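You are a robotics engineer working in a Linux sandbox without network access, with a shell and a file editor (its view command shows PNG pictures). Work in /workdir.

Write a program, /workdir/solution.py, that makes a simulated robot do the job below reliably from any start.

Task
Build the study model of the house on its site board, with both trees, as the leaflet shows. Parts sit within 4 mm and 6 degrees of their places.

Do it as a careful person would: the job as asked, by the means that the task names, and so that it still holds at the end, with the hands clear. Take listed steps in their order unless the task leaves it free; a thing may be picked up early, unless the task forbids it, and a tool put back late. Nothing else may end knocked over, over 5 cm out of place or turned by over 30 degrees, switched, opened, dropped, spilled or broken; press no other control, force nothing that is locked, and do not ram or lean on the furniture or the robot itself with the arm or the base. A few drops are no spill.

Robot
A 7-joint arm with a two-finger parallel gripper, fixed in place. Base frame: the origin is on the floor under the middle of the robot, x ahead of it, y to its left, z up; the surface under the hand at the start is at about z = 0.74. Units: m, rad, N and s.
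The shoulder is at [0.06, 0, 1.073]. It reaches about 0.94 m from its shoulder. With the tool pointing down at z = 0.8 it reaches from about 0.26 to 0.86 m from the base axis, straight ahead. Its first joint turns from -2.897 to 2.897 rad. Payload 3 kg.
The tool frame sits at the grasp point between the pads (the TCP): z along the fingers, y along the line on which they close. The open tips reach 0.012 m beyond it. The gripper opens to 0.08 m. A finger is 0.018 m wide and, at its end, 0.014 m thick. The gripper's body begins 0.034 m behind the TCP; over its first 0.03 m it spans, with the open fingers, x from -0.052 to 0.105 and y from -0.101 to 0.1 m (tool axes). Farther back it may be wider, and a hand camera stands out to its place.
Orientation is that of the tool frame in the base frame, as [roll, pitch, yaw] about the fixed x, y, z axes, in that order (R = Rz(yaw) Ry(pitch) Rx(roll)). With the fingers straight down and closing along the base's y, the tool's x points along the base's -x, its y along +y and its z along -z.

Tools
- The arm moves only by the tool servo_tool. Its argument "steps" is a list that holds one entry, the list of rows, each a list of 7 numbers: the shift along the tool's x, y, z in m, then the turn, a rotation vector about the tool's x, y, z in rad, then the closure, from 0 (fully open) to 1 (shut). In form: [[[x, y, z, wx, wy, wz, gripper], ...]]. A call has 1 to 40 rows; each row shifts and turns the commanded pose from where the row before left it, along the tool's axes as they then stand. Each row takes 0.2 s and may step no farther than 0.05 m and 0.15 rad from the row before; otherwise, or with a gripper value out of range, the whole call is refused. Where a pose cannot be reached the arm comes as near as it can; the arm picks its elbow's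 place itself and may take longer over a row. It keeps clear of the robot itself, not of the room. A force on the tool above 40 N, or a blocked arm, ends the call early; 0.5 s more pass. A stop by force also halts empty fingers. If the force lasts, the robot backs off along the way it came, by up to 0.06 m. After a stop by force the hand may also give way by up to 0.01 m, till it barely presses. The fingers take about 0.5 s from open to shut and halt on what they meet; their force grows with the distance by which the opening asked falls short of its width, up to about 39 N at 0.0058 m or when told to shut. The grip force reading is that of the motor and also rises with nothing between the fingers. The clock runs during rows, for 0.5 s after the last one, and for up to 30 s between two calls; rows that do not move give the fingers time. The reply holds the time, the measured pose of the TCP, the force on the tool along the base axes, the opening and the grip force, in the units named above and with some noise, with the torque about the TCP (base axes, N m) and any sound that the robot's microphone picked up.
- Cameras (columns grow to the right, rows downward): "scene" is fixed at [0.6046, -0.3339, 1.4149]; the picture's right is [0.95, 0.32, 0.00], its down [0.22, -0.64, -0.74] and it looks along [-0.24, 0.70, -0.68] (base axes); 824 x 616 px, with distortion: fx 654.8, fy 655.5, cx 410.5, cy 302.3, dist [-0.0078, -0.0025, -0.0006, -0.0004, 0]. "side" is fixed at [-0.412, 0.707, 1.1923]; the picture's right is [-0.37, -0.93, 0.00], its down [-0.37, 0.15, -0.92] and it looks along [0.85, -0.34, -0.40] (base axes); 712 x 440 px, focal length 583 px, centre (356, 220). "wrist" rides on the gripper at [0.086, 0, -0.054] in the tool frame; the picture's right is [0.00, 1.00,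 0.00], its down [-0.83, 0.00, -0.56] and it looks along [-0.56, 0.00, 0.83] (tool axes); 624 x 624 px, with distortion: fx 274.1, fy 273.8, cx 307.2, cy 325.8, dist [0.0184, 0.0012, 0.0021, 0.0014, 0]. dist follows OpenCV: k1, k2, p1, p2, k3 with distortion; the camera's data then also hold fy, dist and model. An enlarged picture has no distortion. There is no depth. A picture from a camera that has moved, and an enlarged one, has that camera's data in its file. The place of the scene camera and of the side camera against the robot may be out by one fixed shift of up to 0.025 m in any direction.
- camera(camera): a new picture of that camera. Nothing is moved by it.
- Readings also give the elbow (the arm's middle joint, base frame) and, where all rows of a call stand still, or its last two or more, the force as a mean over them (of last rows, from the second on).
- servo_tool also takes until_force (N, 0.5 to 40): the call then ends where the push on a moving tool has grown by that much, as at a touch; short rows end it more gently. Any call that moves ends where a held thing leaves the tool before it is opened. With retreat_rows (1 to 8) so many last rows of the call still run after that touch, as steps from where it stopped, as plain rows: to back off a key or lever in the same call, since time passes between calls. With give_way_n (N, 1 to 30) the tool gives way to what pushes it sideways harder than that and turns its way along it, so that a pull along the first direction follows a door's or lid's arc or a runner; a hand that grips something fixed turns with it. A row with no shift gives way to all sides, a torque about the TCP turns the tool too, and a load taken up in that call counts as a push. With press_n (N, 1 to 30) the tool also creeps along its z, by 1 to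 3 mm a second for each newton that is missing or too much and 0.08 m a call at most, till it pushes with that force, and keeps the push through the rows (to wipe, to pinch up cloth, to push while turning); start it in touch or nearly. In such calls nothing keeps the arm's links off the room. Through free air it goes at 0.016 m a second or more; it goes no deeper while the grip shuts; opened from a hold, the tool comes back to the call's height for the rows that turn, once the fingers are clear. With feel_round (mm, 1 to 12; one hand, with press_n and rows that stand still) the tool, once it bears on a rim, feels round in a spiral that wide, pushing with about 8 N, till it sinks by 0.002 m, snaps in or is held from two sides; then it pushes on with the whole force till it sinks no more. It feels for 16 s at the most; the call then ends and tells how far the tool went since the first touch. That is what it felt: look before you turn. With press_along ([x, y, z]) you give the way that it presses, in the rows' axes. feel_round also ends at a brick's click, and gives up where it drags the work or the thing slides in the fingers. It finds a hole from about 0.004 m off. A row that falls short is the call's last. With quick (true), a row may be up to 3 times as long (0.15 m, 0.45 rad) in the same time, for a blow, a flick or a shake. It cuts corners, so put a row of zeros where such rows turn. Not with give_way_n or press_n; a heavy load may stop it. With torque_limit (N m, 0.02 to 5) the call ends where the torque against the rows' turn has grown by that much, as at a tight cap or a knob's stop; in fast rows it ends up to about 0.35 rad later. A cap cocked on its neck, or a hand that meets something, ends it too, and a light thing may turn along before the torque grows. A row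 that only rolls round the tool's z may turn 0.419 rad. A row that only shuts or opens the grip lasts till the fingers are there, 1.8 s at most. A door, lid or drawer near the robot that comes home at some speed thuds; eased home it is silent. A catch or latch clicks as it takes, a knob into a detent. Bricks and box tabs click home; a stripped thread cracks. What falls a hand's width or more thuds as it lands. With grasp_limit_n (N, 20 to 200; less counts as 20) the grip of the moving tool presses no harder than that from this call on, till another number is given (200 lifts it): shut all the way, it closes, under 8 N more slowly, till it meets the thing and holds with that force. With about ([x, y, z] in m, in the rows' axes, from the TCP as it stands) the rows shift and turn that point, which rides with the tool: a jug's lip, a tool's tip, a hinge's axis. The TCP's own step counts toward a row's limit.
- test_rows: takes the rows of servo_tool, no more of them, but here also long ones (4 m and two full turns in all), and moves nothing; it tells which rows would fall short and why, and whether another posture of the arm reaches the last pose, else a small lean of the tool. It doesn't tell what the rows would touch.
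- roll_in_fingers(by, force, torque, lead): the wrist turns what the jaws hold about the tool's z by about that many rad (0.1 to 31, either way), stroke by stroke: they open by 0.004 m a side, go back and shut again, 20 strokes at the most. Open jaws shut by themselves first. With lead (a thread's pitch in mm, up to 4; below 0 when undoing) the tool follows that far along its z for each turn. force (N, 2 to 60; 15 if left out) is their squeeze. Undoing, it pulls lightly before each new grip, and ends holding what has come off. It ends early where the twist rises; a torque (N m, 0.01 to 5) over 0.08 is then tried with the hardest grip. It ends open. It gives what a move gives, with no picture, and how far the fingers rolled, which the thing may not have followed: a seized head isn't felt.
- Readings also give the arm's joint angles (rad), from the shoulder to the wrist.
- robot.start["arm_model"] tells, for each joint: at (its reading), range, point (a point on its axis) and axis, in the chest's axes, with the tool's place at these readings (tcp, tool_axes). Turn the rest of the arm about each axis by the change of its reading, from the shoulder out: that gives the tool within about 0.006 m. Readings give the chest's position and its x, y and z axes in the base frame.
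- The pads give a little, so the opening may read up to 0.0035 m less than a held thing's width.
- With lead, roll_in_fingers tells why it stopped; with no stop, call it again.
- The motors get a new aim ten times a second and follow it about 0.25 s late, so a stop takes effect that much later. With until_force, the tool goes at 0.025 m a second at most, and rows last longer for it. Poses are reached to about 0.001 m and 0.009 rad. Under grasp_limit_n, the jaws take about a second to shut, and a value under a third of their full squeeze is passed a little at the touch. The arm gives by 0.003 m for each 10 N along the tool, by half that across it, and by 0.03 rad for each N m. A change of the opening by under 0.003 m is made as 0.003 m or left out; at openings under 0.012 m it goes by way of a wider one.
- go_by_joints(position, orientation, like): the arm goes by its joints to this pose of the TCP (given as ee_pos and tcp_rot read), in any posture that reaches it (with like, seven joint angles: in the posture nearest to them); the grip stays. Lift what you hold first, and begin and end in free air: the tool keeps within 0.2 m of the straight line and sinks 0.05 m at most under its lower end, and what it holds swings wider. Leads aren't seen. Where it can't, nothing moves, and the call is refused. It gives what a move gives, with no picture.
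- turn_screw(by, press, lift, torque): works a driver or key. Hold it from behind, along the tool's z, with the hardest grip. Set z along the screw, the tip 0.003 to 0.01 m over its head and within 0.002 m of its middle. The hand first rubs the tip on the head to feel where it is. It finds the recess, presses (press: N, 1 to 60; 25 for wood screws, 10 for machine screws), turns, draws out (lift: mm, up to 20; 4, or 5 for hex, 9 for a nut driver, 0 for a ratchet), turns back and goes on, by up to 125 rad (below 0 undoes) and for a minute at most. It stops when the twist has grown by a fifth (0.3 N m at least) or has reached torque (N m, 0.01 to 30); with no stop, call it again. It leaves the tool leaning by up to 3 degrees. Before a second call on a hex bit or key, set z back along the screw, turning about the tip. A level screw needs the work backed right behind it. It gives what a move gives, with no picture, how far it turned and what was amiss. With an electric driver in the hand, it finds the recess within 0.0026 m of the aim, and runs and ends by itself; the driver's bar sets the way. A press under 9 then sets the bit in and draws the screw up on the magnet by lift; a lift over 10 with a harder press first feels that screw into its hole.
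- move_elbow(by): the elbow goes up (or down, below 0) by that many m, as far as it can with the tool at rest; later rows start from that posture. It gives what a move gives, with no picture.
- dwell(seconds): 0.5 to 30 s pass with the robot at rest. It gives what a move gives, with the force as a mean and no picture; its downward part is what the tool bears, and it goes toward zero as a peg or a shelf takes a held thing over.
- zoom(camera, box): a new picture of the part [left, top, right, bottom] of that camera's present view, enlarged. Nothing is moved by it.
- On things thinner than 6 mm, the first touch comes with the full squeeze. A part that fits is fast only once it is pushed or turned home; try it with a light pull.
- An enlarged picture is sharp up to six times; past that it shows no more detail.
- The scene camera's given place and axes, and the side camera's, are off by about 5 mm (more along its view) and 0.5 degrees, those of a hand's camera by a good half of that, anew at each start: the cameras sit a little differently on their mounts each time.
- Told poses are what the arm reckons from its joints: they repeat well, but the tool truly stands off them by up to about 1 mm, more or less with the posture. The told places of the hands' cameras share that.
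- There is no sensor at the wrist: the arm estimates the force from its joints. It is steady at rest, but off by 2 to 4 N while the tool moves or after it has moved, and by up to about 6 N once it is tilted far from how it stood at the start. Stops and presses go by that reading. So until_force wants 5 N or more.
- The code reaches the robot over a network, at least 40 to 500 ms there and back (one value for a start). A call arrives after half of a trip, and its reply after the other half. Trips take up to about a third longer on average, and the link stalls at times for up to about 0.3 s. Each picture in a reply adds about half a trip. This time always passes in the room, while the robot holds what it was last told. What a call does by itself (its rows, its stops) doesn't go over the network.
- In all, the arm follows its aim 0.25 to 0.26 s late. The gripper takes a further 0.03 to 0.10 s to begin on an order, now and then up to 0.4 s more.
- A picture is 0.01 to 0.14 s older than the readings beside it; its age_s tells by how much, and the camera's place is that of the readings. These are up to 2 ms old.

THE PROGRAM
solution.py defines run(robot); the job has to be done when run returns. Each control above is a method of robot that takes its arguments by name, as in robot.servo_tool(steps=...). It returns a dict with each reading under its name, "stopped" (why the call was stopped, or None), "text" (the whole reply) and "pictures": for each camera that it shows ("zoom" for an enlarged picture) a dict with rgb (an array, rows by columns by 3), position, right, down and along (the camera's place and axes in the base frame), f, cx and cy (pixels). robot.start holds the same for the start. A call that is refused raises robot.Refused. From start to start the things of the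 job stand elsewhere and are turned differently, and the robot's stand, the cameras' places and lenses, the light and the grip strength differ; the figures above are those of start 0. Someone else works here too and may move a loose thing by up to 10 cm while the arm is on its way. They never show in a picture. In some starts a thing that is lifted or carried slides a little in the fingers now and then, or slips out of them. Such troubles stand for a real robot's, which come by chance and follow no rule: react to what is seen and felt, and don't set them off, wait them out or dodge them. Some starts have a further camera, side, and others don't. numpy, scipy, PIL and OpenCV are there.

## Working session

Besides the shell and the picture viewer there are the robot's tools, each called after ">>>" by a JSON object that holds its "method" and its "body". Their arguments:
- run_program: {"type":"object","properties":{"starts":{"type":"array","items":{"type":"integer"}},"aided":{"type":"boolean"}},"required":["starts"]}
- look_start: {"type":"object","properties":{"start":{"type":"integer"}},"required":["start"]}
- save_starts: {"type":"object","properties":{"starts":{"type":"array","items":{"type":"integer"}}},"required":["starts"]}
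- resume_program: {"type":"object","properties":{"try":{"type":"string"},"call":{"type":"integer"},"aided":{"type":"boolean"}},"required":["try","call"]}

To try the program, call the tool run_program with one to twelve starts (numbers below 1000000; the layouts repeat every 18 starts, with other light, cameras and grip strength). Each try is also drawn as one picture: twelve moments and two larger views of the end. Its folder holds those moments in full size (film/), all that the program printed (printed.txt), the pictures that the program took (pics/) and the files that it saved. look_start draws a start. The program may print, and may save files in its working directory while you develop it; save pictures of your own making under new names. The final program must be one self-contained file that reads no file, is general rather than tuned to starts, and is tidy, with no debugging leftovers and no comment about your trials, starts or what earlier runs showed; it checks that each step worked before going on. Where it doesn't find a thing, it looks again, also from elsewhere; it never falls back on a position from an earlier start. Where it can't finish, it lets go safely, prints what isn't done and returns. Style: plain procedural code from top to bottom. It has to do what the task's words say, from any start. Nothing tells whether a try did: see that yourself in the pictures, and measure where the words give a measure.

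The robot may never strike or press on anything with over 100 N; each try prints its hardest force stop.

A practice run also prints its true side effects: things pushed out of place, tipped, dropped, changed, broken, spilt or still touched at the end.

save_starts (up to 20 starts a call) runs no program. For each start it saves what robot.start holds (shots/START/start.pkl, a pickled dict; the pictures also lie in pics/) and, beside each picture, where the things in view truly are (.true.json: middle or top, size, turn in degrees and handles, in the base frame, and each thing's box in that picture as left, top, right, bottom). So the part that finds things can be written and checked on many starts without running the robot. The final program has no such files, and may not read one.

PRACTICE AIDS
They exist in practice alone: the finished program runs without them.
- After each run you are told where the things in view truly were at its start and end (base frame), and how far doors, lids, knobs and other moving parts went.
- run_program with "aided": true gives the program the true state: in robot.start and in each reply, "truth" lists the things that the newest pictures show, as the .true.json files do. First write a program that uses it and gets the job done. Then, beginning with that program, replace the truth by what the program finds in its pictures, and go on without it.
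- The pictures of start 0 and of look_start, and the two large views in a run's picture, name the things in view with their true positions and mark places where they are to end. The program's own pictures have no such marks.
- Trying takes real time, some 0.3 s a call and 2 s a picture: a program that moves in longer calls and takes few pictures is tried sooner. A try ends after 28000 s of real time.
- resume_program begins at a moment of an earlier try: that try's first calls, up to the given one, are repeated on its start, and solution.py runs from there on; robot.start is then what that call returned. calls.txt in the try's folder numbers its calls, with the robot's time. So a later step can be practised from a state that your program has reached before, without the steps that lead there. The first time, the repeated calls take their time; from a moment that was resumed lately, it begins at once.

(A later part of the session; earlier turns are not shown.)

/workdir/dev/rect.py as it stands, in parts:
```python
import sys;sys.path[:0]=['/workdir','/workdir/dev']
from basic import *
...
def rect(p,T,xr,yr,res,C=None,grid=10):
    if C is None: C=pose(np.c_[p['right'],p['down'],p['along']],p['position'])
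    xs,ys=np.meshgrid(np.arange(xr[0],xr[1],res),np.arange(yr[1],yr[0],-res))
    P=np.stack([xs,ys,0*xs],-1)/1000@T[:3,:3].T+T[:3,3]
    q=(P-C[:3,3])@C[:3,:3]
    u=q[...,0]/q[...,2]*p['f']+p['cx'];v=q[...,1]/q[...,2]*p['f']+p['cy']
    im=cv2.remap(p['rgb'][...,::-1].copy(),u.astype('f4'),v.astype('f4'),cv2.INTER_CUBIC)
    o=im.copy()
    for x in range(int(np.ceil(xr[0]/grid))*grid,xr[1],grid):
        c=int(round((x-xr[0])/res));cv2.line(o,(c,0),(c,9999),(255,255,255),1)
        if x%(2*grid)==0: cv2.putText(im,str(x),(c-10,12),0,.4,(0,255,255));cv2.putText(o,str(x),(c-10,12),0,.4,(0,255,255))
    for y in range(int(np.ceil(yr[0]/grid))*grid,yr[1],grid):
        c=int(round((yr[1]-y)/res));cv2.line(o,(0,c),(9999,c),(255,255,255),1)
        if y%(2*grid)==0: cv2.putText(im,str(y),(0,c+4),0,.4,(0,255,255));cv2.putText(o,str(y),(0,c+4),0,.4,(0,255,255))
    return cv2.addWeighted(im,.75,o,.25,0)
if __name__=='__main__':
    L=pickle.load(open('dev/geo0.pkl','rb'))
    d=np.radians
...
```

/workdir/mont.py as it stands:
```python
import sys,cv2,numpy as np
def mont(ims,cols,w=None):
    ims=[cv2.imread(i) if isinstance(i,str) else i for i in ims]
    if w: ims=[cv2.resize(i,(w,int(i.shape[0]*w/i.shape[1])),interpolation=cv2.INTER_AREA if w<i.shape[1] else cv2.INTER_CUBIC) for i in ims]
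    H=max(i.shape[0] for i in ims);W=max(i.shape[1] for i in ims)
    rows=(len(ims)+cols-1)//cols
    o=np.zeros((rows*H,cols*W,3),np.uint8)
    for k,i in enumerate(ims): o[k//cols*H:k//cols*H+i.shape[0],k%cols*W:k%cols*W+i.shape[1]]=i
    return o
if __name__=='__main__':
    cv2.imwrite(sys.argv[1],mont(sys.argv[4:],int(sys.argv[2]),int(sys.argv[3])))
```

View /tmp/a.png

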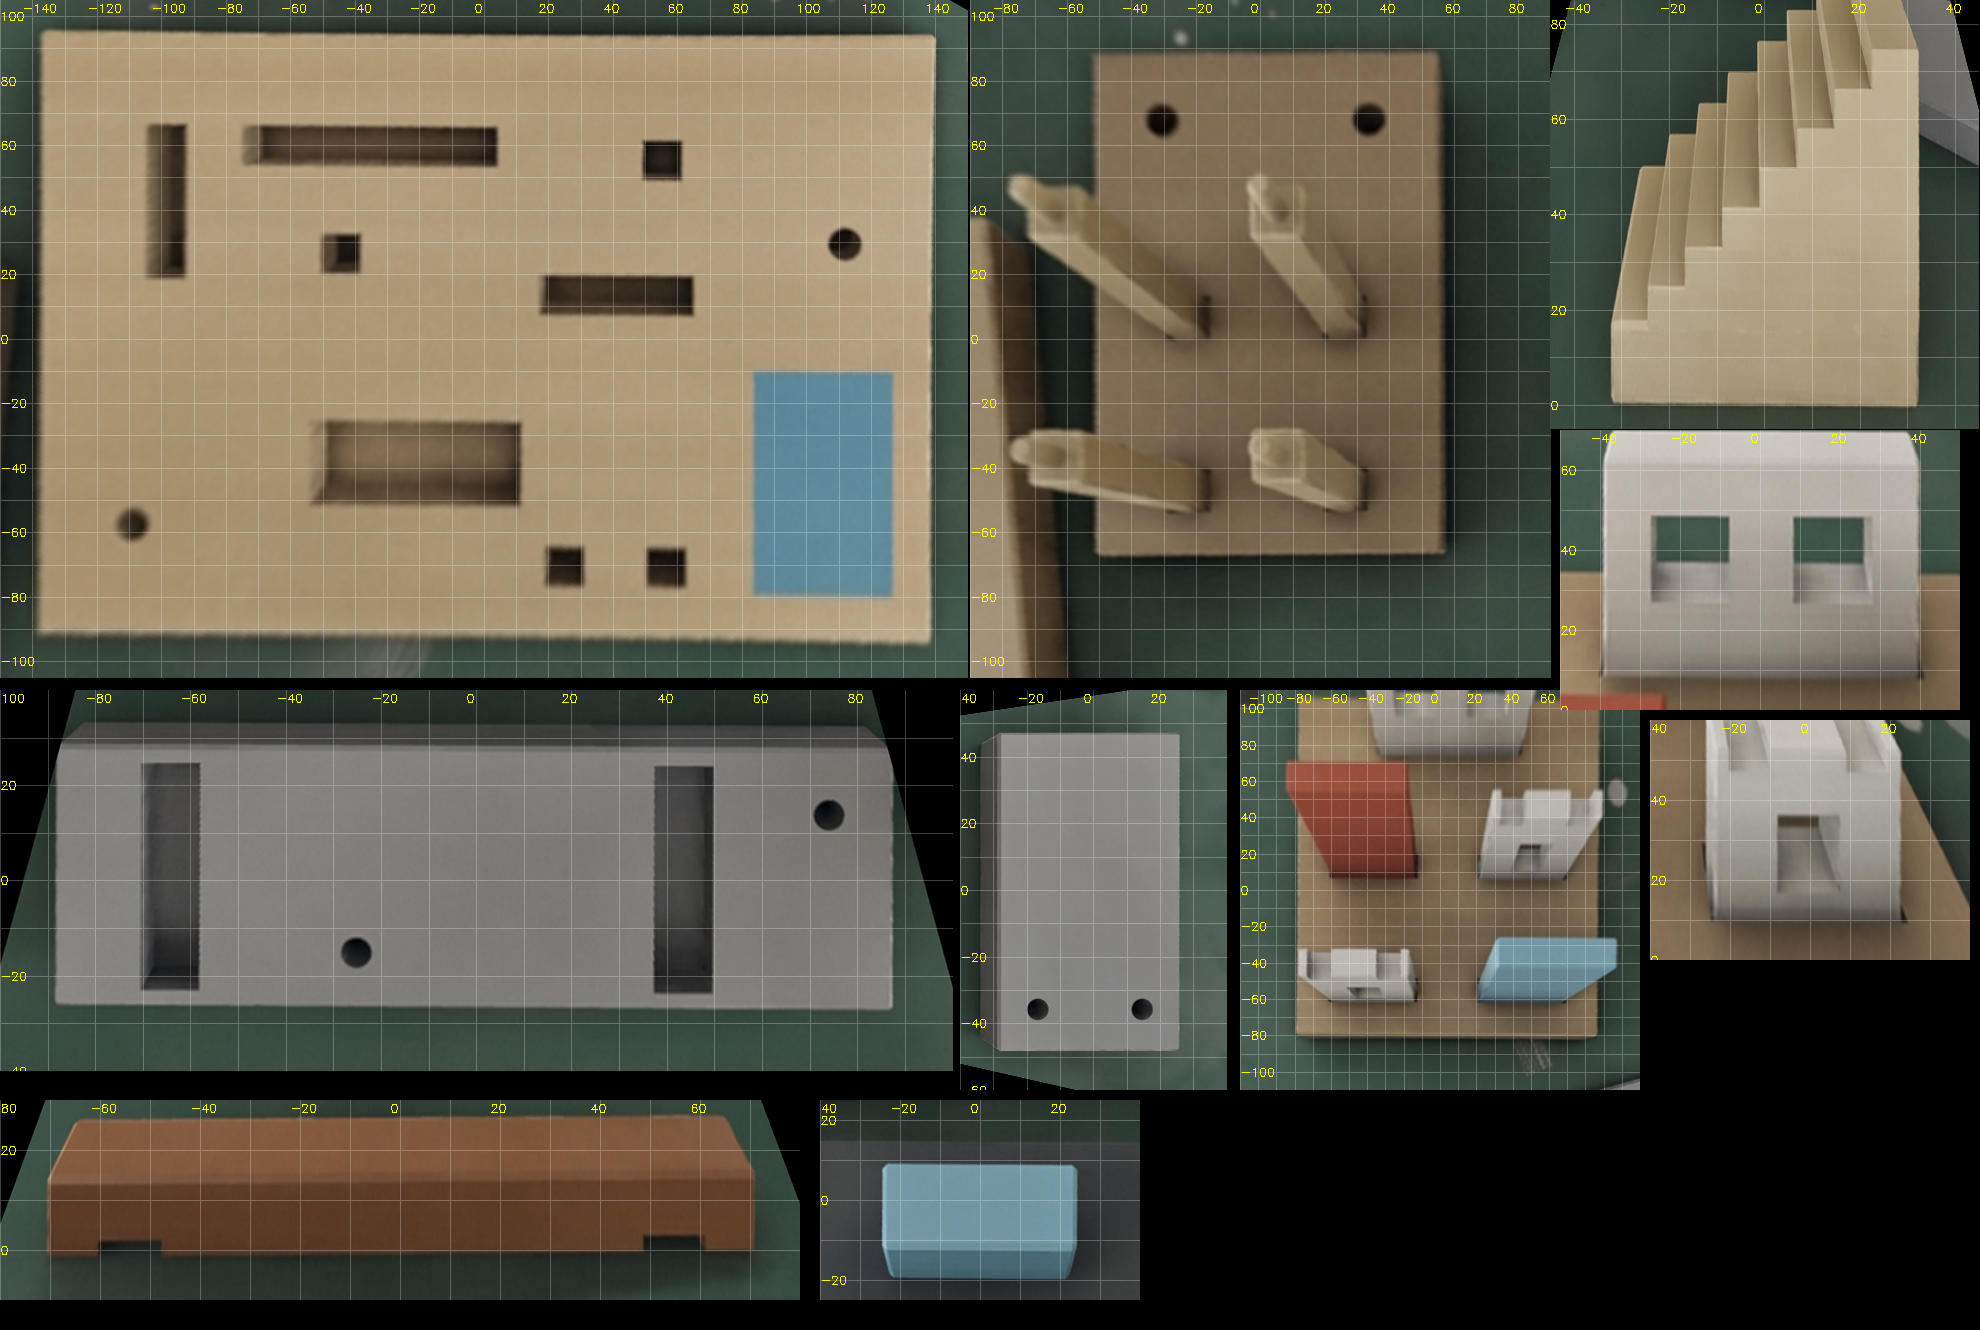

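```bash
cd /workdir; mkdir -p src; cat > src/a_math.py <<'E'
"""Builds the study model of the house on its site board, in the order of the leaflet."""
import itertools

import cv2
import numpy as np
from numpy.linalg import inv, norm
from scipy.spatial.transform import Rotation

MM = 0.001
PI = np.pi
UP = np.array([0.0, 0.0, 1.0])


# ---------------------------------------------------------------- poses

def pose(R=np.eye(3), p=(0, 0, 0)):
    T = np.eye(4)
    T[:3, :3] = R
    T[:3, 3] = p
    return T


def shift(x=0.0, y=0.0, z=0.0):
    return pose(p=(x, y, z))


def turn(x=0.0, y=0.0, z=0.0):
    return pose(cv2.Rodrigues(np.array([x, y, z], float))[0])


def rotvec(R):
    return Rotation.from_matrix(R[:3, :3]).as_rotvec()


def from_six(d):
    return shift(*d[:3]) @ turn(*d[3:])


def to_six(T):
    return np.r_[T[:3, 3], rotvec(T)]


def apply(T, points):
    return np.asarray(points) @ T[:3, :3].T + T[:3, 3]


def wrap(angle):
    return (angle + PI) % (2 * PI) - PI


def yaw_of(T):
    return np.arctan2(T[1, 0], T[0, 0])


def unit(v):
    return v / np.maximum(norm(v, axis=-1, keepdims=True), 1e-12)

E
cat > src/b_shape.py <<'E'

# ---------------------------------------------------------------- shapes

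def inside(shape, points, margin=0.0):
    """Tells which points, given in the shape's own frame, lie in its material."""
    def in_box(box, grow):
        return np.all((points > box[0] - grow) & (points < box[1] + grow), axis=-1)

    def in_rod(rod, grow):
        x, y, radius, low, high = rod
        return ((np.hypot(points[..., 0] - x, points[..., 1] - y) < radius + grow)
                & (points[..., 2] > low - grow) & (points[..., 2] < high + grow))

    hit = np.zeros(points.shape[:-1], bool)
    for box in shape["boxes"]:
        hit |= in_box(box, margin)
    for rod in shape["rods"]:
        hit |= in_rod(rod, margin)
    for height, radius in shape["balls"]:
        hit |= norm(points - height * UP, axis=-1) < radius + margin
    for box in shape["cuts"]:
        hit &= ~in_box(box, -margin)
    for hole in shape["holes"]:
        hit &= ~in_rod(hole, -margin)
    return hit


def spaced(low, high, step):
    count = max(1, int((high - low) / step + 0.37))
    return low + (np.arange(count) + 0.5) * (high - low) / count


def edge_rows(points, along, first, second, bevel, colour, rounded=False):
    """Rows of edge samples: place, direction, the normals of both faces, bevel, colour, roundness."""
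    rows = np.zeros((len(points), 15))
    rows[:, 0:3], rows[:, 3:6], rows[:, 6:9], rows[:, 9:12] = points, along, first, second
    rows[:, 12:] = bevel, list(COLOURS).index(colour), rounded
    return rows


def box_edges(shape, box, bevel, colour, step):
    """Samples those edges of a box that are outer edges of the whole shape."""
    rows = []
    axes = np.eye(3)
    quadrants = np.array([[1, 1], [1, -1], [-1, 1], [-1, -1]])
    for a, b, c in ((0, 1, 2), (1, 2, 0), (2, 0, 1)):
        for i, j in itertools.product((0, 1), repeat=2):
            run = spaced(box[0, a] + 0.8 * MM, box[1, a] - 0.8 * MM, step)
            points = np.outer(run, axes[a]) + box[i, b] * axes[b] + box[j, c] * axes[c]
            filled = inside(shape, points[:, None] + 0.1 * MM * quadrants @ axes[[b, c]])
            keep = filled.sum(1) == 1
            side = -quadrants[filled.argmax(1)][keep]
            rows.append(edge_rows(points[keep], axes[a], side[:, :1] * axes[b], side[:, 1:] * axes[c], bevel, colour))
    return rows


def box_faces(box, step):
    """Samples the faces of a box: rows of place and normal."""
    rows = []
    for axis, side in itertools.product(range(3), (0, 1)):
        runs = [[box[side, k]] if k == axis else spaced(box[0, k], box[1, k], step) for k in range(3)]
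        points = np.array(list(itertools.product(*runs)))
        rows.append(np.c_[points, np.tile(np.eye(3)[axis] * (2 * side - 1), (len(points), 1))])
    return np.vstack(rows)


def ring(count, offset=0.0):
    angles = (np.arange(count) + offset) * 2 * PI / count
    return np.c_[np.cos(angles), np.sin(angles), np.zeros(count)]


def make_shape(colours, boxes=(), cuts=(), holes=(), rods=(), balls=(), paint=(), bevel=1.0, step=2.0, symmetry=1):
    """Makes a shape from measures in mm.

    A box or cut is (x, y, length, width, bottom, top), a rod or hole (x, y, radius, bottom, top), a ball
    (height, radius) and a patch of blue paint (x, y, length, width, height). The last colour is that of
    the last solid.
    """
    def corners(items):
        return np.array([[[x - a / 2, y - b / 2, low], [x + a / 2, y + b / 2, high]]
                         for x, y, a, b, low, high in items]).reshape(-1, 2, 3) * MM

    shape = {"boxes": corners(boxes), "cuts": corners(cuts), "holes": np.reshape(holes, (-1, 5)) * MM,
             "rods": np.reshape(rods, (-1, 5)) * MM, "balls": np.reshape(balls, (-1, 2)) * MM, "symmetry": symmetry}
    step, bevel, main = step * MM, bevel * MM, colours[0]
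    edges, faces = [], []
    for number, box in enumerate(shape["boxes"]):
        colour = colours[-1] if number == len(boxes) - 1 else main
        edges += box_edges(shape, box, bevel, colour, step)
        faces.append((box_faces(box, 2 * step), colour))
    for box in shape["cuts"]:
        edges += box_edges(shape, box, 0, main, 0.6 * step)
    for x, y, radius, low, high in shape["holes"]:
        out = ring(16)
        edges.append(edge_rows(out * radius + [x, y, high], np.cross(UP, out), UP, -out, 0, main))
        if low <= 0:
            edges.append(edge_rows(out * radius + [x, y, low], np.cross(UP, out), -UP, -out, 0, main))
    for x, y, radius, low, high in shape["rods"]:
        for z in spaced(low + MM, high - 2 * MM, step):
            edges.append(edge_rows(ring(32) * radius + [x, y, z], UP, ring(32, -0.5), ring(32, 0.5), 0, main, True))
            faces.append((np.c_[ring(8) * radius + [x, y, z], ring(8)], main))
        out = ring(16)
        z, normal = (low, -UP) if low <= 0 else (high, UP)
        edges.append(edge_rows(out * radius + [x, y, z], np.cross(UP, out), normal, out, bevel, main))
    for height, radius in shape["balls"]:
        out = np.vstack([ring(12) * np.sqrt(1 - z * z) + z * UP for z in spaced(-1, 1, 0.2)])
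        faces.append((np.c_[out * radius + height * UP, out], colours[-1]))
    skin = np.vstack([np.c_[rows, np.full(len(rows), list(COLOURS).index(colour))] for rows, colour in faces])
    for x, y, a, b, z in paint:
        patch = corners([(x, y, a, b, z - 9, z)])
        rows = np.vstack(box_edges(dict(shape, boxes=patch), patch[0], 0, "blue", step))
        edges.append(rows[rows[:, 2] > (z - 0.1) * MM])
        skin[inside(dict(shape, boxes=patch), skin[:, :3], 0.1 * MM), 6] = list(COLOURS).index("blue")
    below, above = skin[:, :3] - 0.1 * MM * skin[:, 3:6], skin[:, :3] + 0.1 * MM * skin[:, 3:6]
    shape["skin"] = skin[inside(shape, below) & ~inside(shape, above)]
    shape["edges"] = np.vstack(edges)
    points = np.vstack([shape["edges"][:, :3], shape["skin"][:, :3]])
    shape["bounds"] = np.array([points.min(0), points.max(0)])
    shape["middle"] = shape["bounds"].mean(0)
    shape["radius"] = norm(points - shape["middle"], axis=1).max()
    return shape

E
cat > src/d_fit.py <<'E'

# ---------------------------------------------------------------- fitting shapes to pictures
#
# A link is a pose with an uncertainty. The pose of a thing or a camera is the product of a chain of links.
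# A thing is {"kind", "chain"}; a view is a picture with the chain of its camera.

def link(T, sigma=(0, 0, 0, 0, 0, 0)):
    return {"T": T.copy(), "prior": T.copy(), "sigma": np.array(sigma, float)}


def where(item):
    T = np.eye(4)
    for one in item["chain"]:
        T = T @ one["T"]
    return T


def project(view, points):
    local = apply(inv(where(view)), points)
    depth = np.maximum(local[..., 2], 1e-4)
    return local[..., :2] / depth[..., None] * view["f"] + view["centre"], depth


def in_picture(view, pixels, border=2):
    height, width = view["size"]
    return np.all((pixels > border) & (pixels < [width - 1 - border, height - 1 - border]), axis=-1)


def sample(image, pixels):
    pixels = np.clip(pixels, -9999, 9999).astype(np.float32)
    return cv2.remap(image, pixels[..., 0], pixels[..., 1], cv2.INTER_LINEAR, borderMode=cv2.BORDER_REPLICATE)


def ray_spans(boxes, start, rays):
    """Where each ray enters and leaves each box, as fractions of its length."""
    rays = np.where(np.abs(rays) < 1e-9, 1e-9, rays)
    a = (boxes[:, 0] - start) / rays[:, None]
    b = (boxes[:, 1] - start) / rays[:, None]
    return np.minimum(a, b).max(2), np.maximum(a, b).min(2)


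def hidden(eye, points, solids):
    """Tells which points are hidden from the eye by the solids, a list of (shape, pose, margin)."""
    covered = np.zeros(len(points), bool)
    for shape, T, margin in solids:
        start = apply(inv(T), eye)
        rays = (points - eye) @ T[:3, :3]
        length = norm(rays, axis=1)
        part = np.clip(rays @ (shape["middle"] - start) / length ** 2, 0, 1)
        near = norm(start + part[:, None] * rays - shape["middle"], axis=1) < shape["radius"] + abs(margin)
        if not near.any():
            continue
        rays, length = rays[near], length[near]
        boxes = list(shape["boxes"])
        for x, y, radius, low, high in shape["rods"]:
            half = radius * (0.9 if margin > 0 else 0.68)
            boxes.append(np.array([[x - half, y - half, low], [x + half, y + half, high]]))
        enter, leave = ray_spans(np.array(boxes) + [[-margin], [margin]], start, rays)
        leave = np.minimum(leave, 1 - (0.3 * MM + 2 * max(margin, 0)) / length[:, None])
        hit = (enter < leave) & (enter > 0)
        if len(shape["cuts"]) and margin <= 0:
            cut_enter, cut_leave = ray_spans(shape["cuts"] + [[margin], [-margin]], start, rays)
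            hit &= ~((cut_enter[:, None] <= enter[..., None]) & (cut_leave[:, None] >= leave[..., None])).any(2)
        hit = hit.any(1)
        for height, radius in shape["balls"]:
            part = np.clip(rays @ (height * UP - start) / length ** 2, 0, 1)
            hit |= norm(start + part[:, None] * rays - height * UP, axis=1) < radius + margin
        covered[near] |= hit
    return covered


def solids_for(view, thing, others):
    """All that may hide a part of the thing in this view: itself, the other things and the robot."""
    solids = [(SHAPES[thing["kind"]], where(thing), -0.1 * MM)]
    solids += [(SHAPES[other["kind"]], where(other), 0.4 * MM) for other in others if other is not thing]
    return solids + view["robot"]


def outline(view, thing, others):
    """The samples of a thing's edges that the view shows, with their pixels and outward normals there."""
    shape, T, camera = SHAPES[thing["kind"]], where(thing), where(view)
    eye = apply(inv(T), camera[:3, 3])
    rows = shape["edges"]
    for height, radius in shape["balls"]:
        towards = eye - height * UP
        sine = radius / norm(towards)
        side = unit(np.cross(towards, [0.6, 0.8, 0.01]))
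        axes = np.array([side, np.cross(unit(towards), side), unit(towards)])
        out = (ring(48) * np.sqrt(1 - sine ** 2) + sine * UP) @ axes
        rim = edge_rows(out * radius + height * UP, np.cross(axes[2], out), axes[2], out - axes[2], 0, "leaf", True)
        rows = np.vstack([rows, rim])
    sight = unit(eye - rows[:, :3])
    first, second = (sight * rows[:, 6:9]).sum(1), (sight * rows[:, 9:12]).sum(1)
    crease = (first > 0) & (second > 0)
    keep = ((first > 0) | (second > 0)) & ~(crease & (rows[:, 14] > 0))
    share = np.where(crease, 0.5, (first > 0) == (first + second > 0))[:, None]
    local = rows[:, :3] - rows[:, 12:13] * (share * rows[:, 6:9] + (1 - share) * rows[:, 9:12])
    points = apply(T, local)
    pixels, depth = project(view, points)
    keep &= in_picture(view, pixels, 3)
    keep[keep] = ~hidden(camera[:3, 3], apply(T, rows[keep, :3]), solids_for(view, thing, others))
    rows, points, pixels, scale = rows[keep], points[keep], pixels[keep], view["f"] / depth[keep]
    along = project(view, points + 0.1 * MM * rows[:, 3:6] @ T[:3, :3].T)[0] - pixels
    outward = project(view, points + 0.1 * MM * (rows[:, 6:9] + rows[:, 9:12]) @ T[:3, :3].T)[0] - pixels
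    normal = unit(along)[:, ::-1] * [1, -1]
    normal *= np.where((normal * outward).sum(1) < 0, -1, 1)[:, None]
    return {"local": local[keep], "pixels": pixels, "normal": normal, "along": along * 10, "scale": scale,
            "crease": crease[keep], "vague": crease[keep] * rows[:, 12], "colour": rows[:, 13].astype(int)}


def find_edges(view, line, reach):
    """Looks across each edge sample for steps in colour. Adds the best few offsets and their strengths."""
    span = np.maximum(reach * line["scale"], 2.5)
    stride = max(0.5, span.max() / 40)
    count = int(span.max() / stride) + 5
    offsets = np.arange(-count, count + 1) * stride
    across = line["pixels"][:, None] + offsets[:, None] * line["normal"][:, None]
    profile = sum(sample(view["image"], across + k * line["along"][:, None]) for k in np.linspace(-0.8, 0.8, 7)) / 7
    profile = cv2.GaussianBlur(profile, (7, 1), 1.2)
    slope = norm(profile[:, 2:] - profile[:, :-2], axis=2) * max(1.0, 1.3 / stride)
    before, middle, after = slope[:, :-2], slope[:, 1:-1], slope[:, 2:]
    places = offsets[2:-2] + 0.5 * stride * (after - before) / np.maximum(2 * middle - before - after, 1e-6)
    strength = np.where((middle > before) & (middle >= after) & (np.abs(places) < span[:, None]), middle, 0)
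    strength = np.maximum(strength - view["grain"], 0)
    quality = strength / (strength + 0.015) * np.sqrt(strength / (strength.max(1, keepdims=True) + 1e-9))
    if view["cast"] is not None:
        inner = profile[:, np.maximum(np.arange(2, len(offsets) - 2) - max(2, int(2 / stride)), 0)]
        quality *= 0.25 + 0.75 * np.maximum(likeness(view, inner, line["colour"][:, None]), line["crease"][:, None])
    best = np.argsort(-quality, axis=1)[:, :3]
    line["offsets"] = np.take_along_axis(places, best, 1)
    line["quality"] = np.take_along_axis(quality, best, 1)
    return line


def edge_equations(view, thing, line, free, width):
    """The weighted linear equations that pull the thing's outline onto the edges found in one view."""
    camera = where(view)
    points = apply(where(thing), line["local"])
    pixels, depth = project(view, points)
    misses = line["offsets"] - ((pixels - line["pixels"]) * line["normal"]).sum(1)[:, None]
    tolerance = np.hypot(0.5, (width + line["vague"]) * line["scale"])[:, None]
    weights = line["quality"] / (1 + (misses / tolerance) ** 2) ** 2
    chosen = (np.arange(len(points)), weights.argmax(1))
    sigma = np.hypot(0.8, (0.2 * MM + width + 3 * line["vague"]) * line["scale"])
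    weight = np.sqrt(weights[chosen] * np.minimum(norm(line["along"], axis=1) / (MM * line["scale"]), 1)) / sigma
    pull = np.c_[line["normal"] * view["f"], -((pixels - view["centre"]) * line["normal"]).sum(1)]
    pull = pull / depth[:, None] @ camera[:3, :3].T
    jacobian = np.zeros((len(points), 6 * len(free)))
    for sign, chain in ((1, thing["chain"]), (-1, view["chain"])):
        frame = np.eye(4)
        for one in chain:
            frame = frame @ one["T"]
            for number in (k for k, other in enumerate(free) if other is one):
                moment = np.cross(points - frame[:3, 3], pull)
                jacobian[:, 6 * number:6 * number + 6] += sign * np.c_[pull @ frame[:3, :3], moment @ frame[:3, :3]]
    return jacobian * weight[:, None], misses[chosen] * weight


def fit(views, things, free, others, reaches):
    """Moves the free links until the things' outlines lie on the views' edges. Returns their covariance."""
    stiffness = np.concatenate([1 / np.maximum(one["sigma"], 1e-7) ** 2 for one in free])
    for reach in reaches:
        lines = [(view, thing, outline(view, thing, others)) for view in views for thing in things]
        lines = [(view, thing, find_edges(view, line, reach * MM)) for view, thing, line in lines if len(line["local"])]
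        for width in (0.6, 0.4, 0.25, 0.15, 0.15):
            matrix = np.diag(stiffness)
            vector = stiffness * np.concatenate([to_six(inv(one["T"]) @ one["prior"]) for one in free])
            for view, thing, line in lines:
                jacobian, misses = edge_equations(view, thing, line, free, width * reach * MM)
                matrix += jacobian.T @ jacobian
                vector += jacobian.T @ misses
            for one, step in zip(free, np.linalg.solve(matrix, vector).reshape(-1, 6)):
                one["T"] = one["T"] @ from_six(step)
    return inv(matrix)

E
cat > dev/geo.py <<'E'
import sys,pickle;sys.path[:0]=['/workdir']
from mont import mont
for f in ('a_math','b_shape','d_fit'): exec(open(f'/workdir/src/{f}.py').read())
np.set_printoptions(precision=2,suppress=True,linewidth=200)
COLOURS=dict.fromkeys('board rack pine beam red blue white grey dark leaf table'.split())
SPEC={
'board':dict(colours=['board'],boxes=[(0,0,280,190,0,18)],cuts=[(-100,43,12.6,48.6,6,18),(-36,60,80.6,12.6,6,18),(42,13,48.6,12.6,6,18),(-45,27,12.6,12.6,6,18),(55,56,12.6,12.6,6,18),(26,-72,12.6,12.6,6,18),(58,-72,12.6,12.6,6,18),(-21,-40,66.6,26.6,6,18)],holes=[(112,30,5.3,6,18),(-110,-60,5.3,6,18)],paint=[(106,-46,44,70,18.2)],bevel=1,step=3),
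'long':dict(colours=['grey'],boxes=[(0,0,180,56,0,12)],cuts=[(-65,0,12.6,48.6,4,12),(45,0,12.6,48.6,4,12)],holes=[(-25,-16,3.3,-.01,12),(76,14,3.3,-.01,12)],bevel=1),
'terr':dict(colours=['grey'],boxes=[(0,0,56,98,0,12)],holes=[(-16,-36,3.3,-.01,12),(16,-36,3.3,-.01,12)],bevel=1),
'beam':dict(colours=['beam'],boxes=[(0,0,144,10,0,16)],cuts=[(-55,0,12.6,10.01,-.01,3),(55,0,12.6,10.01,-.01,3)],bevel=.5),
'stair':dict(colours=['pine'],boxes=[(-29+8*k+(k==7),0,8+2*(k==7),26,0,17+8.43*k) for k in range(8)],bevel=.5),
'red':dict(colours=['red'],boxes=[(0,0,48,12,0,64)],bevel=1),
'blue':dict(colours=['blue'],boxes=[(0,0,48,12,0,64)],bevel=1),
'window':dict(colours=['white'],boxes=[(0,0,80,12,0,64)],cuts=[(-18,0,20,12.01,29,51),(18,0,20,12.01,29,51)],bevel=1),
'notched':dict(colours=['white'],boxes=[(0,0,48,12,0,52)],cuts=[(0,0,16,12.01,18,38),(-15,0,10.6,12.01,48,52.01),(15,0,10.6,12.01,48,52.01)],bevel=1),
'column':dict(colours=['pine'],boxes=[(0,0,12,12,0,64)],rods=[(0,0,3,64,73)],bevel=.8),
'roof':dict(colours=['dark','blue'],boxes=[(0,0,156,56,12,20),(0,0,50,22,20,34)],bevel=1),
'crack':dict(colours=['rack'],boxes=[(0,0,112,160,0,18)],cuts=[(x,y,13,13,6,18) for x in(-25,25) for y in (-60,-5)],holes=[(-33,58,5.5,6,18),(33,58,5.5,6,18)],bevel=1,step=3),
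'wrack':dict(colours=['rack'],boxes=[(0,0,170,190,0,18)],bevel=1,step=3),
'tree':dict(colours=['pine','leaf'],rods=[(0,0,5,-.01,50)],balls=[(62,18)],bevel=1),
}
SHAPES={k:make_shape(**v) for k,v in SPEC.items()}
def mkview(p,mount,sig=[.0006]*3+[.0015]*3):
    C=pose(Rotation.from_matrix(np.c_[p['right'],p['down'],p['along']]).as_matrix(),p['position'])
    M=pose(turn(y=-.5975)[:3,:3]@turn(z=PI/2)[:3,:3],[.0857,0,-.0553])
    if mount.get('T') is None: mount.update(link(M,[.004]*3+[.008]*3))
    return dict(chain=[link(C@inv(M),sig),mount],f=p['f'],centre=np.array([p['cx'],p['cy']])-OFF,size=p['rgb'].shape[:2],image=p['rgb'].astype('f4')/255,grain=.004,cast=None,robot=[])
OFF=0.5
def draw(view,things):
    im=(view['image'][...,::-1]*255).astype('u1').copy()
    for t in things:
        l=outline(view,t,things)
        for q,c in zip(l['pixels'],l['vague']): cv2.circle(im,tuple((q*16).round().astype(int)),14,(255,0,0) if c else (0,0,255),-1,cv2.LINE_AA,4)
    return im
def shapefit(kind,pairs,things,reach=1.5):
    spec=SPEC[kind];keys=[(k,i,j) for k in('boxes','cuts','holes','rods','balls','paint') for i,b in enumerate(spec.get(k,())) for j in range(len(b))]+[('bevel',0,0)]
    def changed(d):
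        s={k:([list(b) for b in v] if k in('boxes','cuts','holes','rods','balls','paint') else v) for k,v in spec.items()}
        for (k,i,j),x in zip(keys,d):
            if k=='bevel': s[k]+=x
            else: s[k][i][j]+=x
        return s
    base=SHAPES[kind];lines=[(v,t,outline(v,t,things)) for v,t in pairs]
    lines=[(v,t,find_edges(v,l,reach*MM)) for v,t,l in lines if len(l['local'])]
    cols=[]
    for n in range(len(keys)):
        SHAPES[kind]=make_shape(**changed(np.eye(len(keys))[n]*1e-6));c=[]
        for v,t,l in lines:
            m=outline(v,t,things)
            c.append(((m['pixels']-l['pixels'])*l['normal']).sum(1)/1e-6/(l['scale']*MM) if len(m['local'])==len(l['local']) else 0*l['scale'])
        cols.append(np.concatenate(c))
    SHAPES[kind]=base
    J=np.array(cols).T;O=np.vstack([l['offsets']/(l['scale'][:,None]*MM) for _,_,l in lines]);Q=np.vstack([l['quality']*(l['vague']==0)[:,None] for _,_,l in lines])
    d=np.zeros(len(keys))
    for w in (1,.7,.5,.3,.2,.15,.1,.1):
        R=O-(J@d)[:,None];W=Q/(1+(R/w/reach*1.5)**2)**2;k=(np.arange(len(R)),W.argmax(1));W=W[k]/.1**2
        H=J.T@(J*W[:,None])+np.eye(len(d));d=np.linalg.solve(H,J.T@(W*O[k]))
    sd=np.sqrt(np.diag(inv(H)));s=changed(d);print(kind,'med res %.3f'%np.median(abs(R[k][W>0])),'bevel %.2f'%s['bevel'])
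    for k in('boxes','cuts','holes','rods','balls','paint'):
        for i,b in enumerate(s.get(k,())): print('   ',k,' '.join('%7.2f%s'%(x,'?' if sd[keys.index((k,i,j))]>.15 else ' ') for j,x in enumerate(b)))
if __name__=='__main__':
    L=pickle.load(open('dev/geo0.pkl','rb'))[1::2];mount={}
    V=[mkview(l[2],mount) for l in L]
    def th(kind,x,y,z,yaw): return dict(kind=kind,chain=[link(shift(x,y,z)@turn(z=np.radians(yaw)),[.003,.003,0,0,0,.03])])
    B=th('board',.411,.438,.74,139)
    fit(V[:4],[B],[mount,B['chain'][0]],[B],[8,5,3,2]);print('mount',to_six(inv(mount['prior'])@mount['T'])*1000)
    things=[B,th('long',.584,.115,.74,140),th('terr',.111,.489,.74,142),th('beam',.297,.222,.74,-50),th('beam',.292,.325,.74,112),th('stair',.455,.181,.74,23),th('red',.159,.715,.746,-54),th('blue',.151,.606,.746,-54),th('window',.241,.721,.746,-54),th('notched',.208,.646,.746,-54),th('notched',.102,.674,.746,-54),th('roof',.533,.042,.74,-45),th('crack',.620,.331,.74,-47),th('wrack',.18,.68,.74,-54)]+[th('column',x,y,.746,-47) for x,y in((.559,.31),(.593,.274),(.599,.348),(.633,.312))]
    fit(V,things,[t['chain'][0] for t in things],things,[5,3])
    fit(V,things,[mount]+[t['chain'][0] for t in things]+[v['chain'][0] for v in V],things,[2,1.5,1])
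    print('mount',to_six(inv(mount['prior'])@mount['T'])*1000)
    if len(sys.argv)<2:
      for v,l in zip(V,L): h=v['chain'][0];print(l[0],(h['T'][:3,3]-h['prior'][:3,3])*1000,rotvec(h['T']@inv(h['prior']))*1000)
    for t in things[6:]: print(t['kind'],to_six(where(t))[[0,1,5]]*[1000,1000,57.3],to_six(inv(where(things[12 if t['kind']=='column' else 13]))@where(t))[[0,1,5]]*[1000,1000,57.3])
    for k in sys.argv[1:] or SPEC:
        if k!='tree': shapefit(k,[(v,t) for v in V for t in things if t['kind']==k],things)
    cv2.imwrite('/tmp/a.png',mont([draw(V[i],things) for i in (1,5,7,13,19,20)],3,624))
E
time python3 dev/geo.py
```

```text
mount [ 0.55  0.4  -3.45  0.54 -2.13 -2.7 ]
mount [ 0.99  0.63 -3.41  1.5  -4.42  1.25]
board [-0.05 -0.18  0.26] [-0.37 -0.7  -0.31]
board [-0.01 -0.24 -0.05] [-0.3  -1.19 -0.31]
board [ 0.08 -0.28 -0.07] [-0.29  0.02 -0.21]
board [ 0.22 -0.03  0.03] [-0.79  0.37 -0.03]
crack [ 0.01 -0.26  0.2 ] [-0.9  -0.86 -0.35]
crack [-0.06 -0.21  0.41] [-0.41 -0.33 -0.07]
crack [0.16 0.03 0.36] [-0.27  0.54 -0.17]
stair [ 0.31 -0.08 -0.09] [-0.47 -1.18 -0.14]
stair [ 0.14 -0.12 -0.47] [ 0.13 -0.88  0.06]
stair [ 0.12  0.05 -0.57] [-0.05  0.32  0.07]
long [-0.02  0.17 -0.04] [-1.23 -0.13 -0.02]
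long [-0.38  0.08  0.17] [-0.79  0.17  0.17]
roof [ 0.07  0.14 -0.04] [ 0.03 -1.04  0.17]
roof [ 0.34  0.45 -0.02] [-2.76  1.16 -0.1 ]
beam [ 0.1  -0.34  0.05] [-1.79  1.38 -0.28]
beam [ 0.06 -0.2  -0.24] [-0.05  0.07 -0.43]
terr [-0.71  0.19 -0.37] [-0.39 -0.3   0.2 ]
terr [-0.57  0.27 -0.44] [-0.55  0.44  0.69]
wrack [-0.04 -0.01  0.29] [ 1.56 -1.17 -0.41]
wrack [-0.15  0.2   0.56] [-0.3  -0.71  0.6 ]
wrack [ 0.06  0.1  -0.21] [1.13 0.92 0.94]
wrack [-0.02  0.33  0.34] [-1.53  0.58 -0.21]
red [159.97 714.79 -54.51] [-41.67   1.16  -0.04]
blue [151.76 606.   -54.9 ] [ 42.08 -68.76  -0.44]
window [241.07 721.2  -54.51] [ 0.24 70.88 -0.04]
notched [208.69 646.47 -54.61] [42.24  1.1  -0.14]
notched [103.03 674.29 -54.61] [-41.81 -68.72  -0.15]
roof [532.41  42.17 -45.55] [722.13 -86.72   8.92]
crack [620.51 332.06 -46.83] [537.44 153.46   7.64]
wrack [183.25 680.2  -54.47] [ 0.  0. -0.]
column [558.83 310.   -46.77] [-26.11 -60.07   0.06]
column [593.05 273.52 -46.22] [ 23.9  -60.07   0.61]
column [598.89 347.57 -47.23] [-26.1   -5.16  -0.4 ]
column [633.   311.18 -47.49] [23.77 -5.17 -0.66]
board med res 0.038 bevel 1.15
    boxes   -0.01     0.01   280.05   190.10     0.01    18.11 
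    cuts  -99.93    42.01    12.38    48.45     6.00?   18.07 
    cuts  -35.90    59.94    80.30    12.50     6.00?   18.12 
    cuts   41.96    13.47    48.38    12.45     6.00?   18.10 
    cuts  -44.94    25.98    12.40    12.40     6.00?   18.11 
    cuts   56.00    55.91    12.28    12.40     6.00?   18.09 
    cuts   25.99   -72.02    12.31    12.34     6.00?   18.01 
    cuts   57.90   -71.99    12.17    12.28     6.00?   18.12 
    cuts  -21.02   -40.04    66.49    26.52     6.00?   17.95 
    holes  113.00    29.90     4.92     6.00?   18.07 
    holes -109.87   -59.94     4.97     6.00?   18.15 
    paint  106.48   -45.06    43.01    69.97    18.07 
long med res 0.047 bevel 0.84
    boxes    0.06     0.02   179.89    56.08     0.18    12.07 
    cuts  -64.90     0.02    12.58    48.51     4.00?   11.99 
    cuts   44.93    -0.03    12.61    48.45     4.00?   11.92 
    holes  -24.96   -15.94     3.15    -0.01?   12.08 
    holes   75.92    14.02     3.18    -0.01?   12.03 
terr med res 0.024 bevel 0.60
    boxes    0.01     0.00    55.98    97.84     0.21    11.73 
    holes  -15.93   -35.92     3.22    -0.01?   11.91 
    holes   15.95   -35.89     3.22    -0.01?   11.93 
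beam med res 0.030 bevel 0.68
    boxes   -0.04     0.01   144.10    10.13    -0.02    15.92 
    cuts  -55.04    -0.03    12.68     9.98     2.14?    3.69 
    cuts   55.02     0.06    12.62    10.52     1.08     3.93 
stair med res 0.029 bevel 0.69
    boxes  -28.99?    0.01     7.99?   26.03    -0.10    16.88 
    boxes  -21.02?   -0.00     8.01?   26.11    -0.02    25.48 
    boxes  -13.03?   -0.00     8.01?   26.09    -0.02    34.00 
    boxes   -5.04?   -0.01     8.02?   26.07    -0.03    42.53 
    boxes    2.90?   -0.01     8.05?   26.06    -0.04    51.02 
    boxes   10.88?   -0.02     8.06?   26.09     0.01    59.41 
    boxes   18.86?   -0.01     8.07?   26.05    -0.05    67.89 
    boxes   27.95     0.02    10.30    26.09     0.01    76.15 
red med res 0.071 bevel 1.13
    boxes   -0.09    -0.03    48.19    12.09    -0.00?   64.81 
blue med res 0.055 bevel 0.87
    boxes    0.01     0.00    47.95    11.99     0.00?   64.72 
window med res 0.109 bevel 1.06
    boxes    0.00     0.03    80.22    12.08     0.00?   64.95 
    cuts  -17.90     0.05    19.74    12.06    28.92    50.53 
    cuts   18.03     0.03    19.79    12.01    28.94    50.48 
notched med res 0.111 bevel 0.95
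    boxes   -0.01     0.03    48.04    12.14    -0.00?   52.73 
    cuts    0.12     0.02    15.86    12.03    16.71    36.41 
    cuts  -14.99     0.05    10.57    12.05    47.70    52.09 
    cuts   15.00     0.09    10.69    12.02    47.79    52.00 
column med res 0.054 bevel 0.83
    boxes    0.01     0.01    12.09    12.08     0.00?   64.62 
    rods   -0.00     0.02     2.82    64.00?   73.15 
roof med res 0.061 bevel 1.06
    boxes   -0.22     0.01   155.22    55.79    11.14    20.71 
    boxes    0.05    -0.01    49.90    22.07    20.00?   33.87 
crack med res 0.106 bevel 0.76
    boxes    0.02    -0.26   112.12   159.61     0.19    16.56 
    cuts  -25.40?  -59.82    12.80?   12.22     6.00?   16.55?
    cuts  -25.45?   -4.57?   12.77?   12.78?    6.00?   16.48 
    cuts   24.57?  -59.57    12.79?   12.87     6.00?   16.87?
    cuts   24.69?   -4.76?   12.84?   12.88?    6.00?   17.43?
    holes  -34.02    57.71     5.12     6.00?   16.56 
    holes   32.17    56.73     5.11     6.00?   17.97?
wrack med res 0.187 bevel 2.99
    boxes    0.16     0.16   169.94   191.48    -1.04    18.63 
real	0m11.390s
user	0m13.625s
sys	0m0.205s
```

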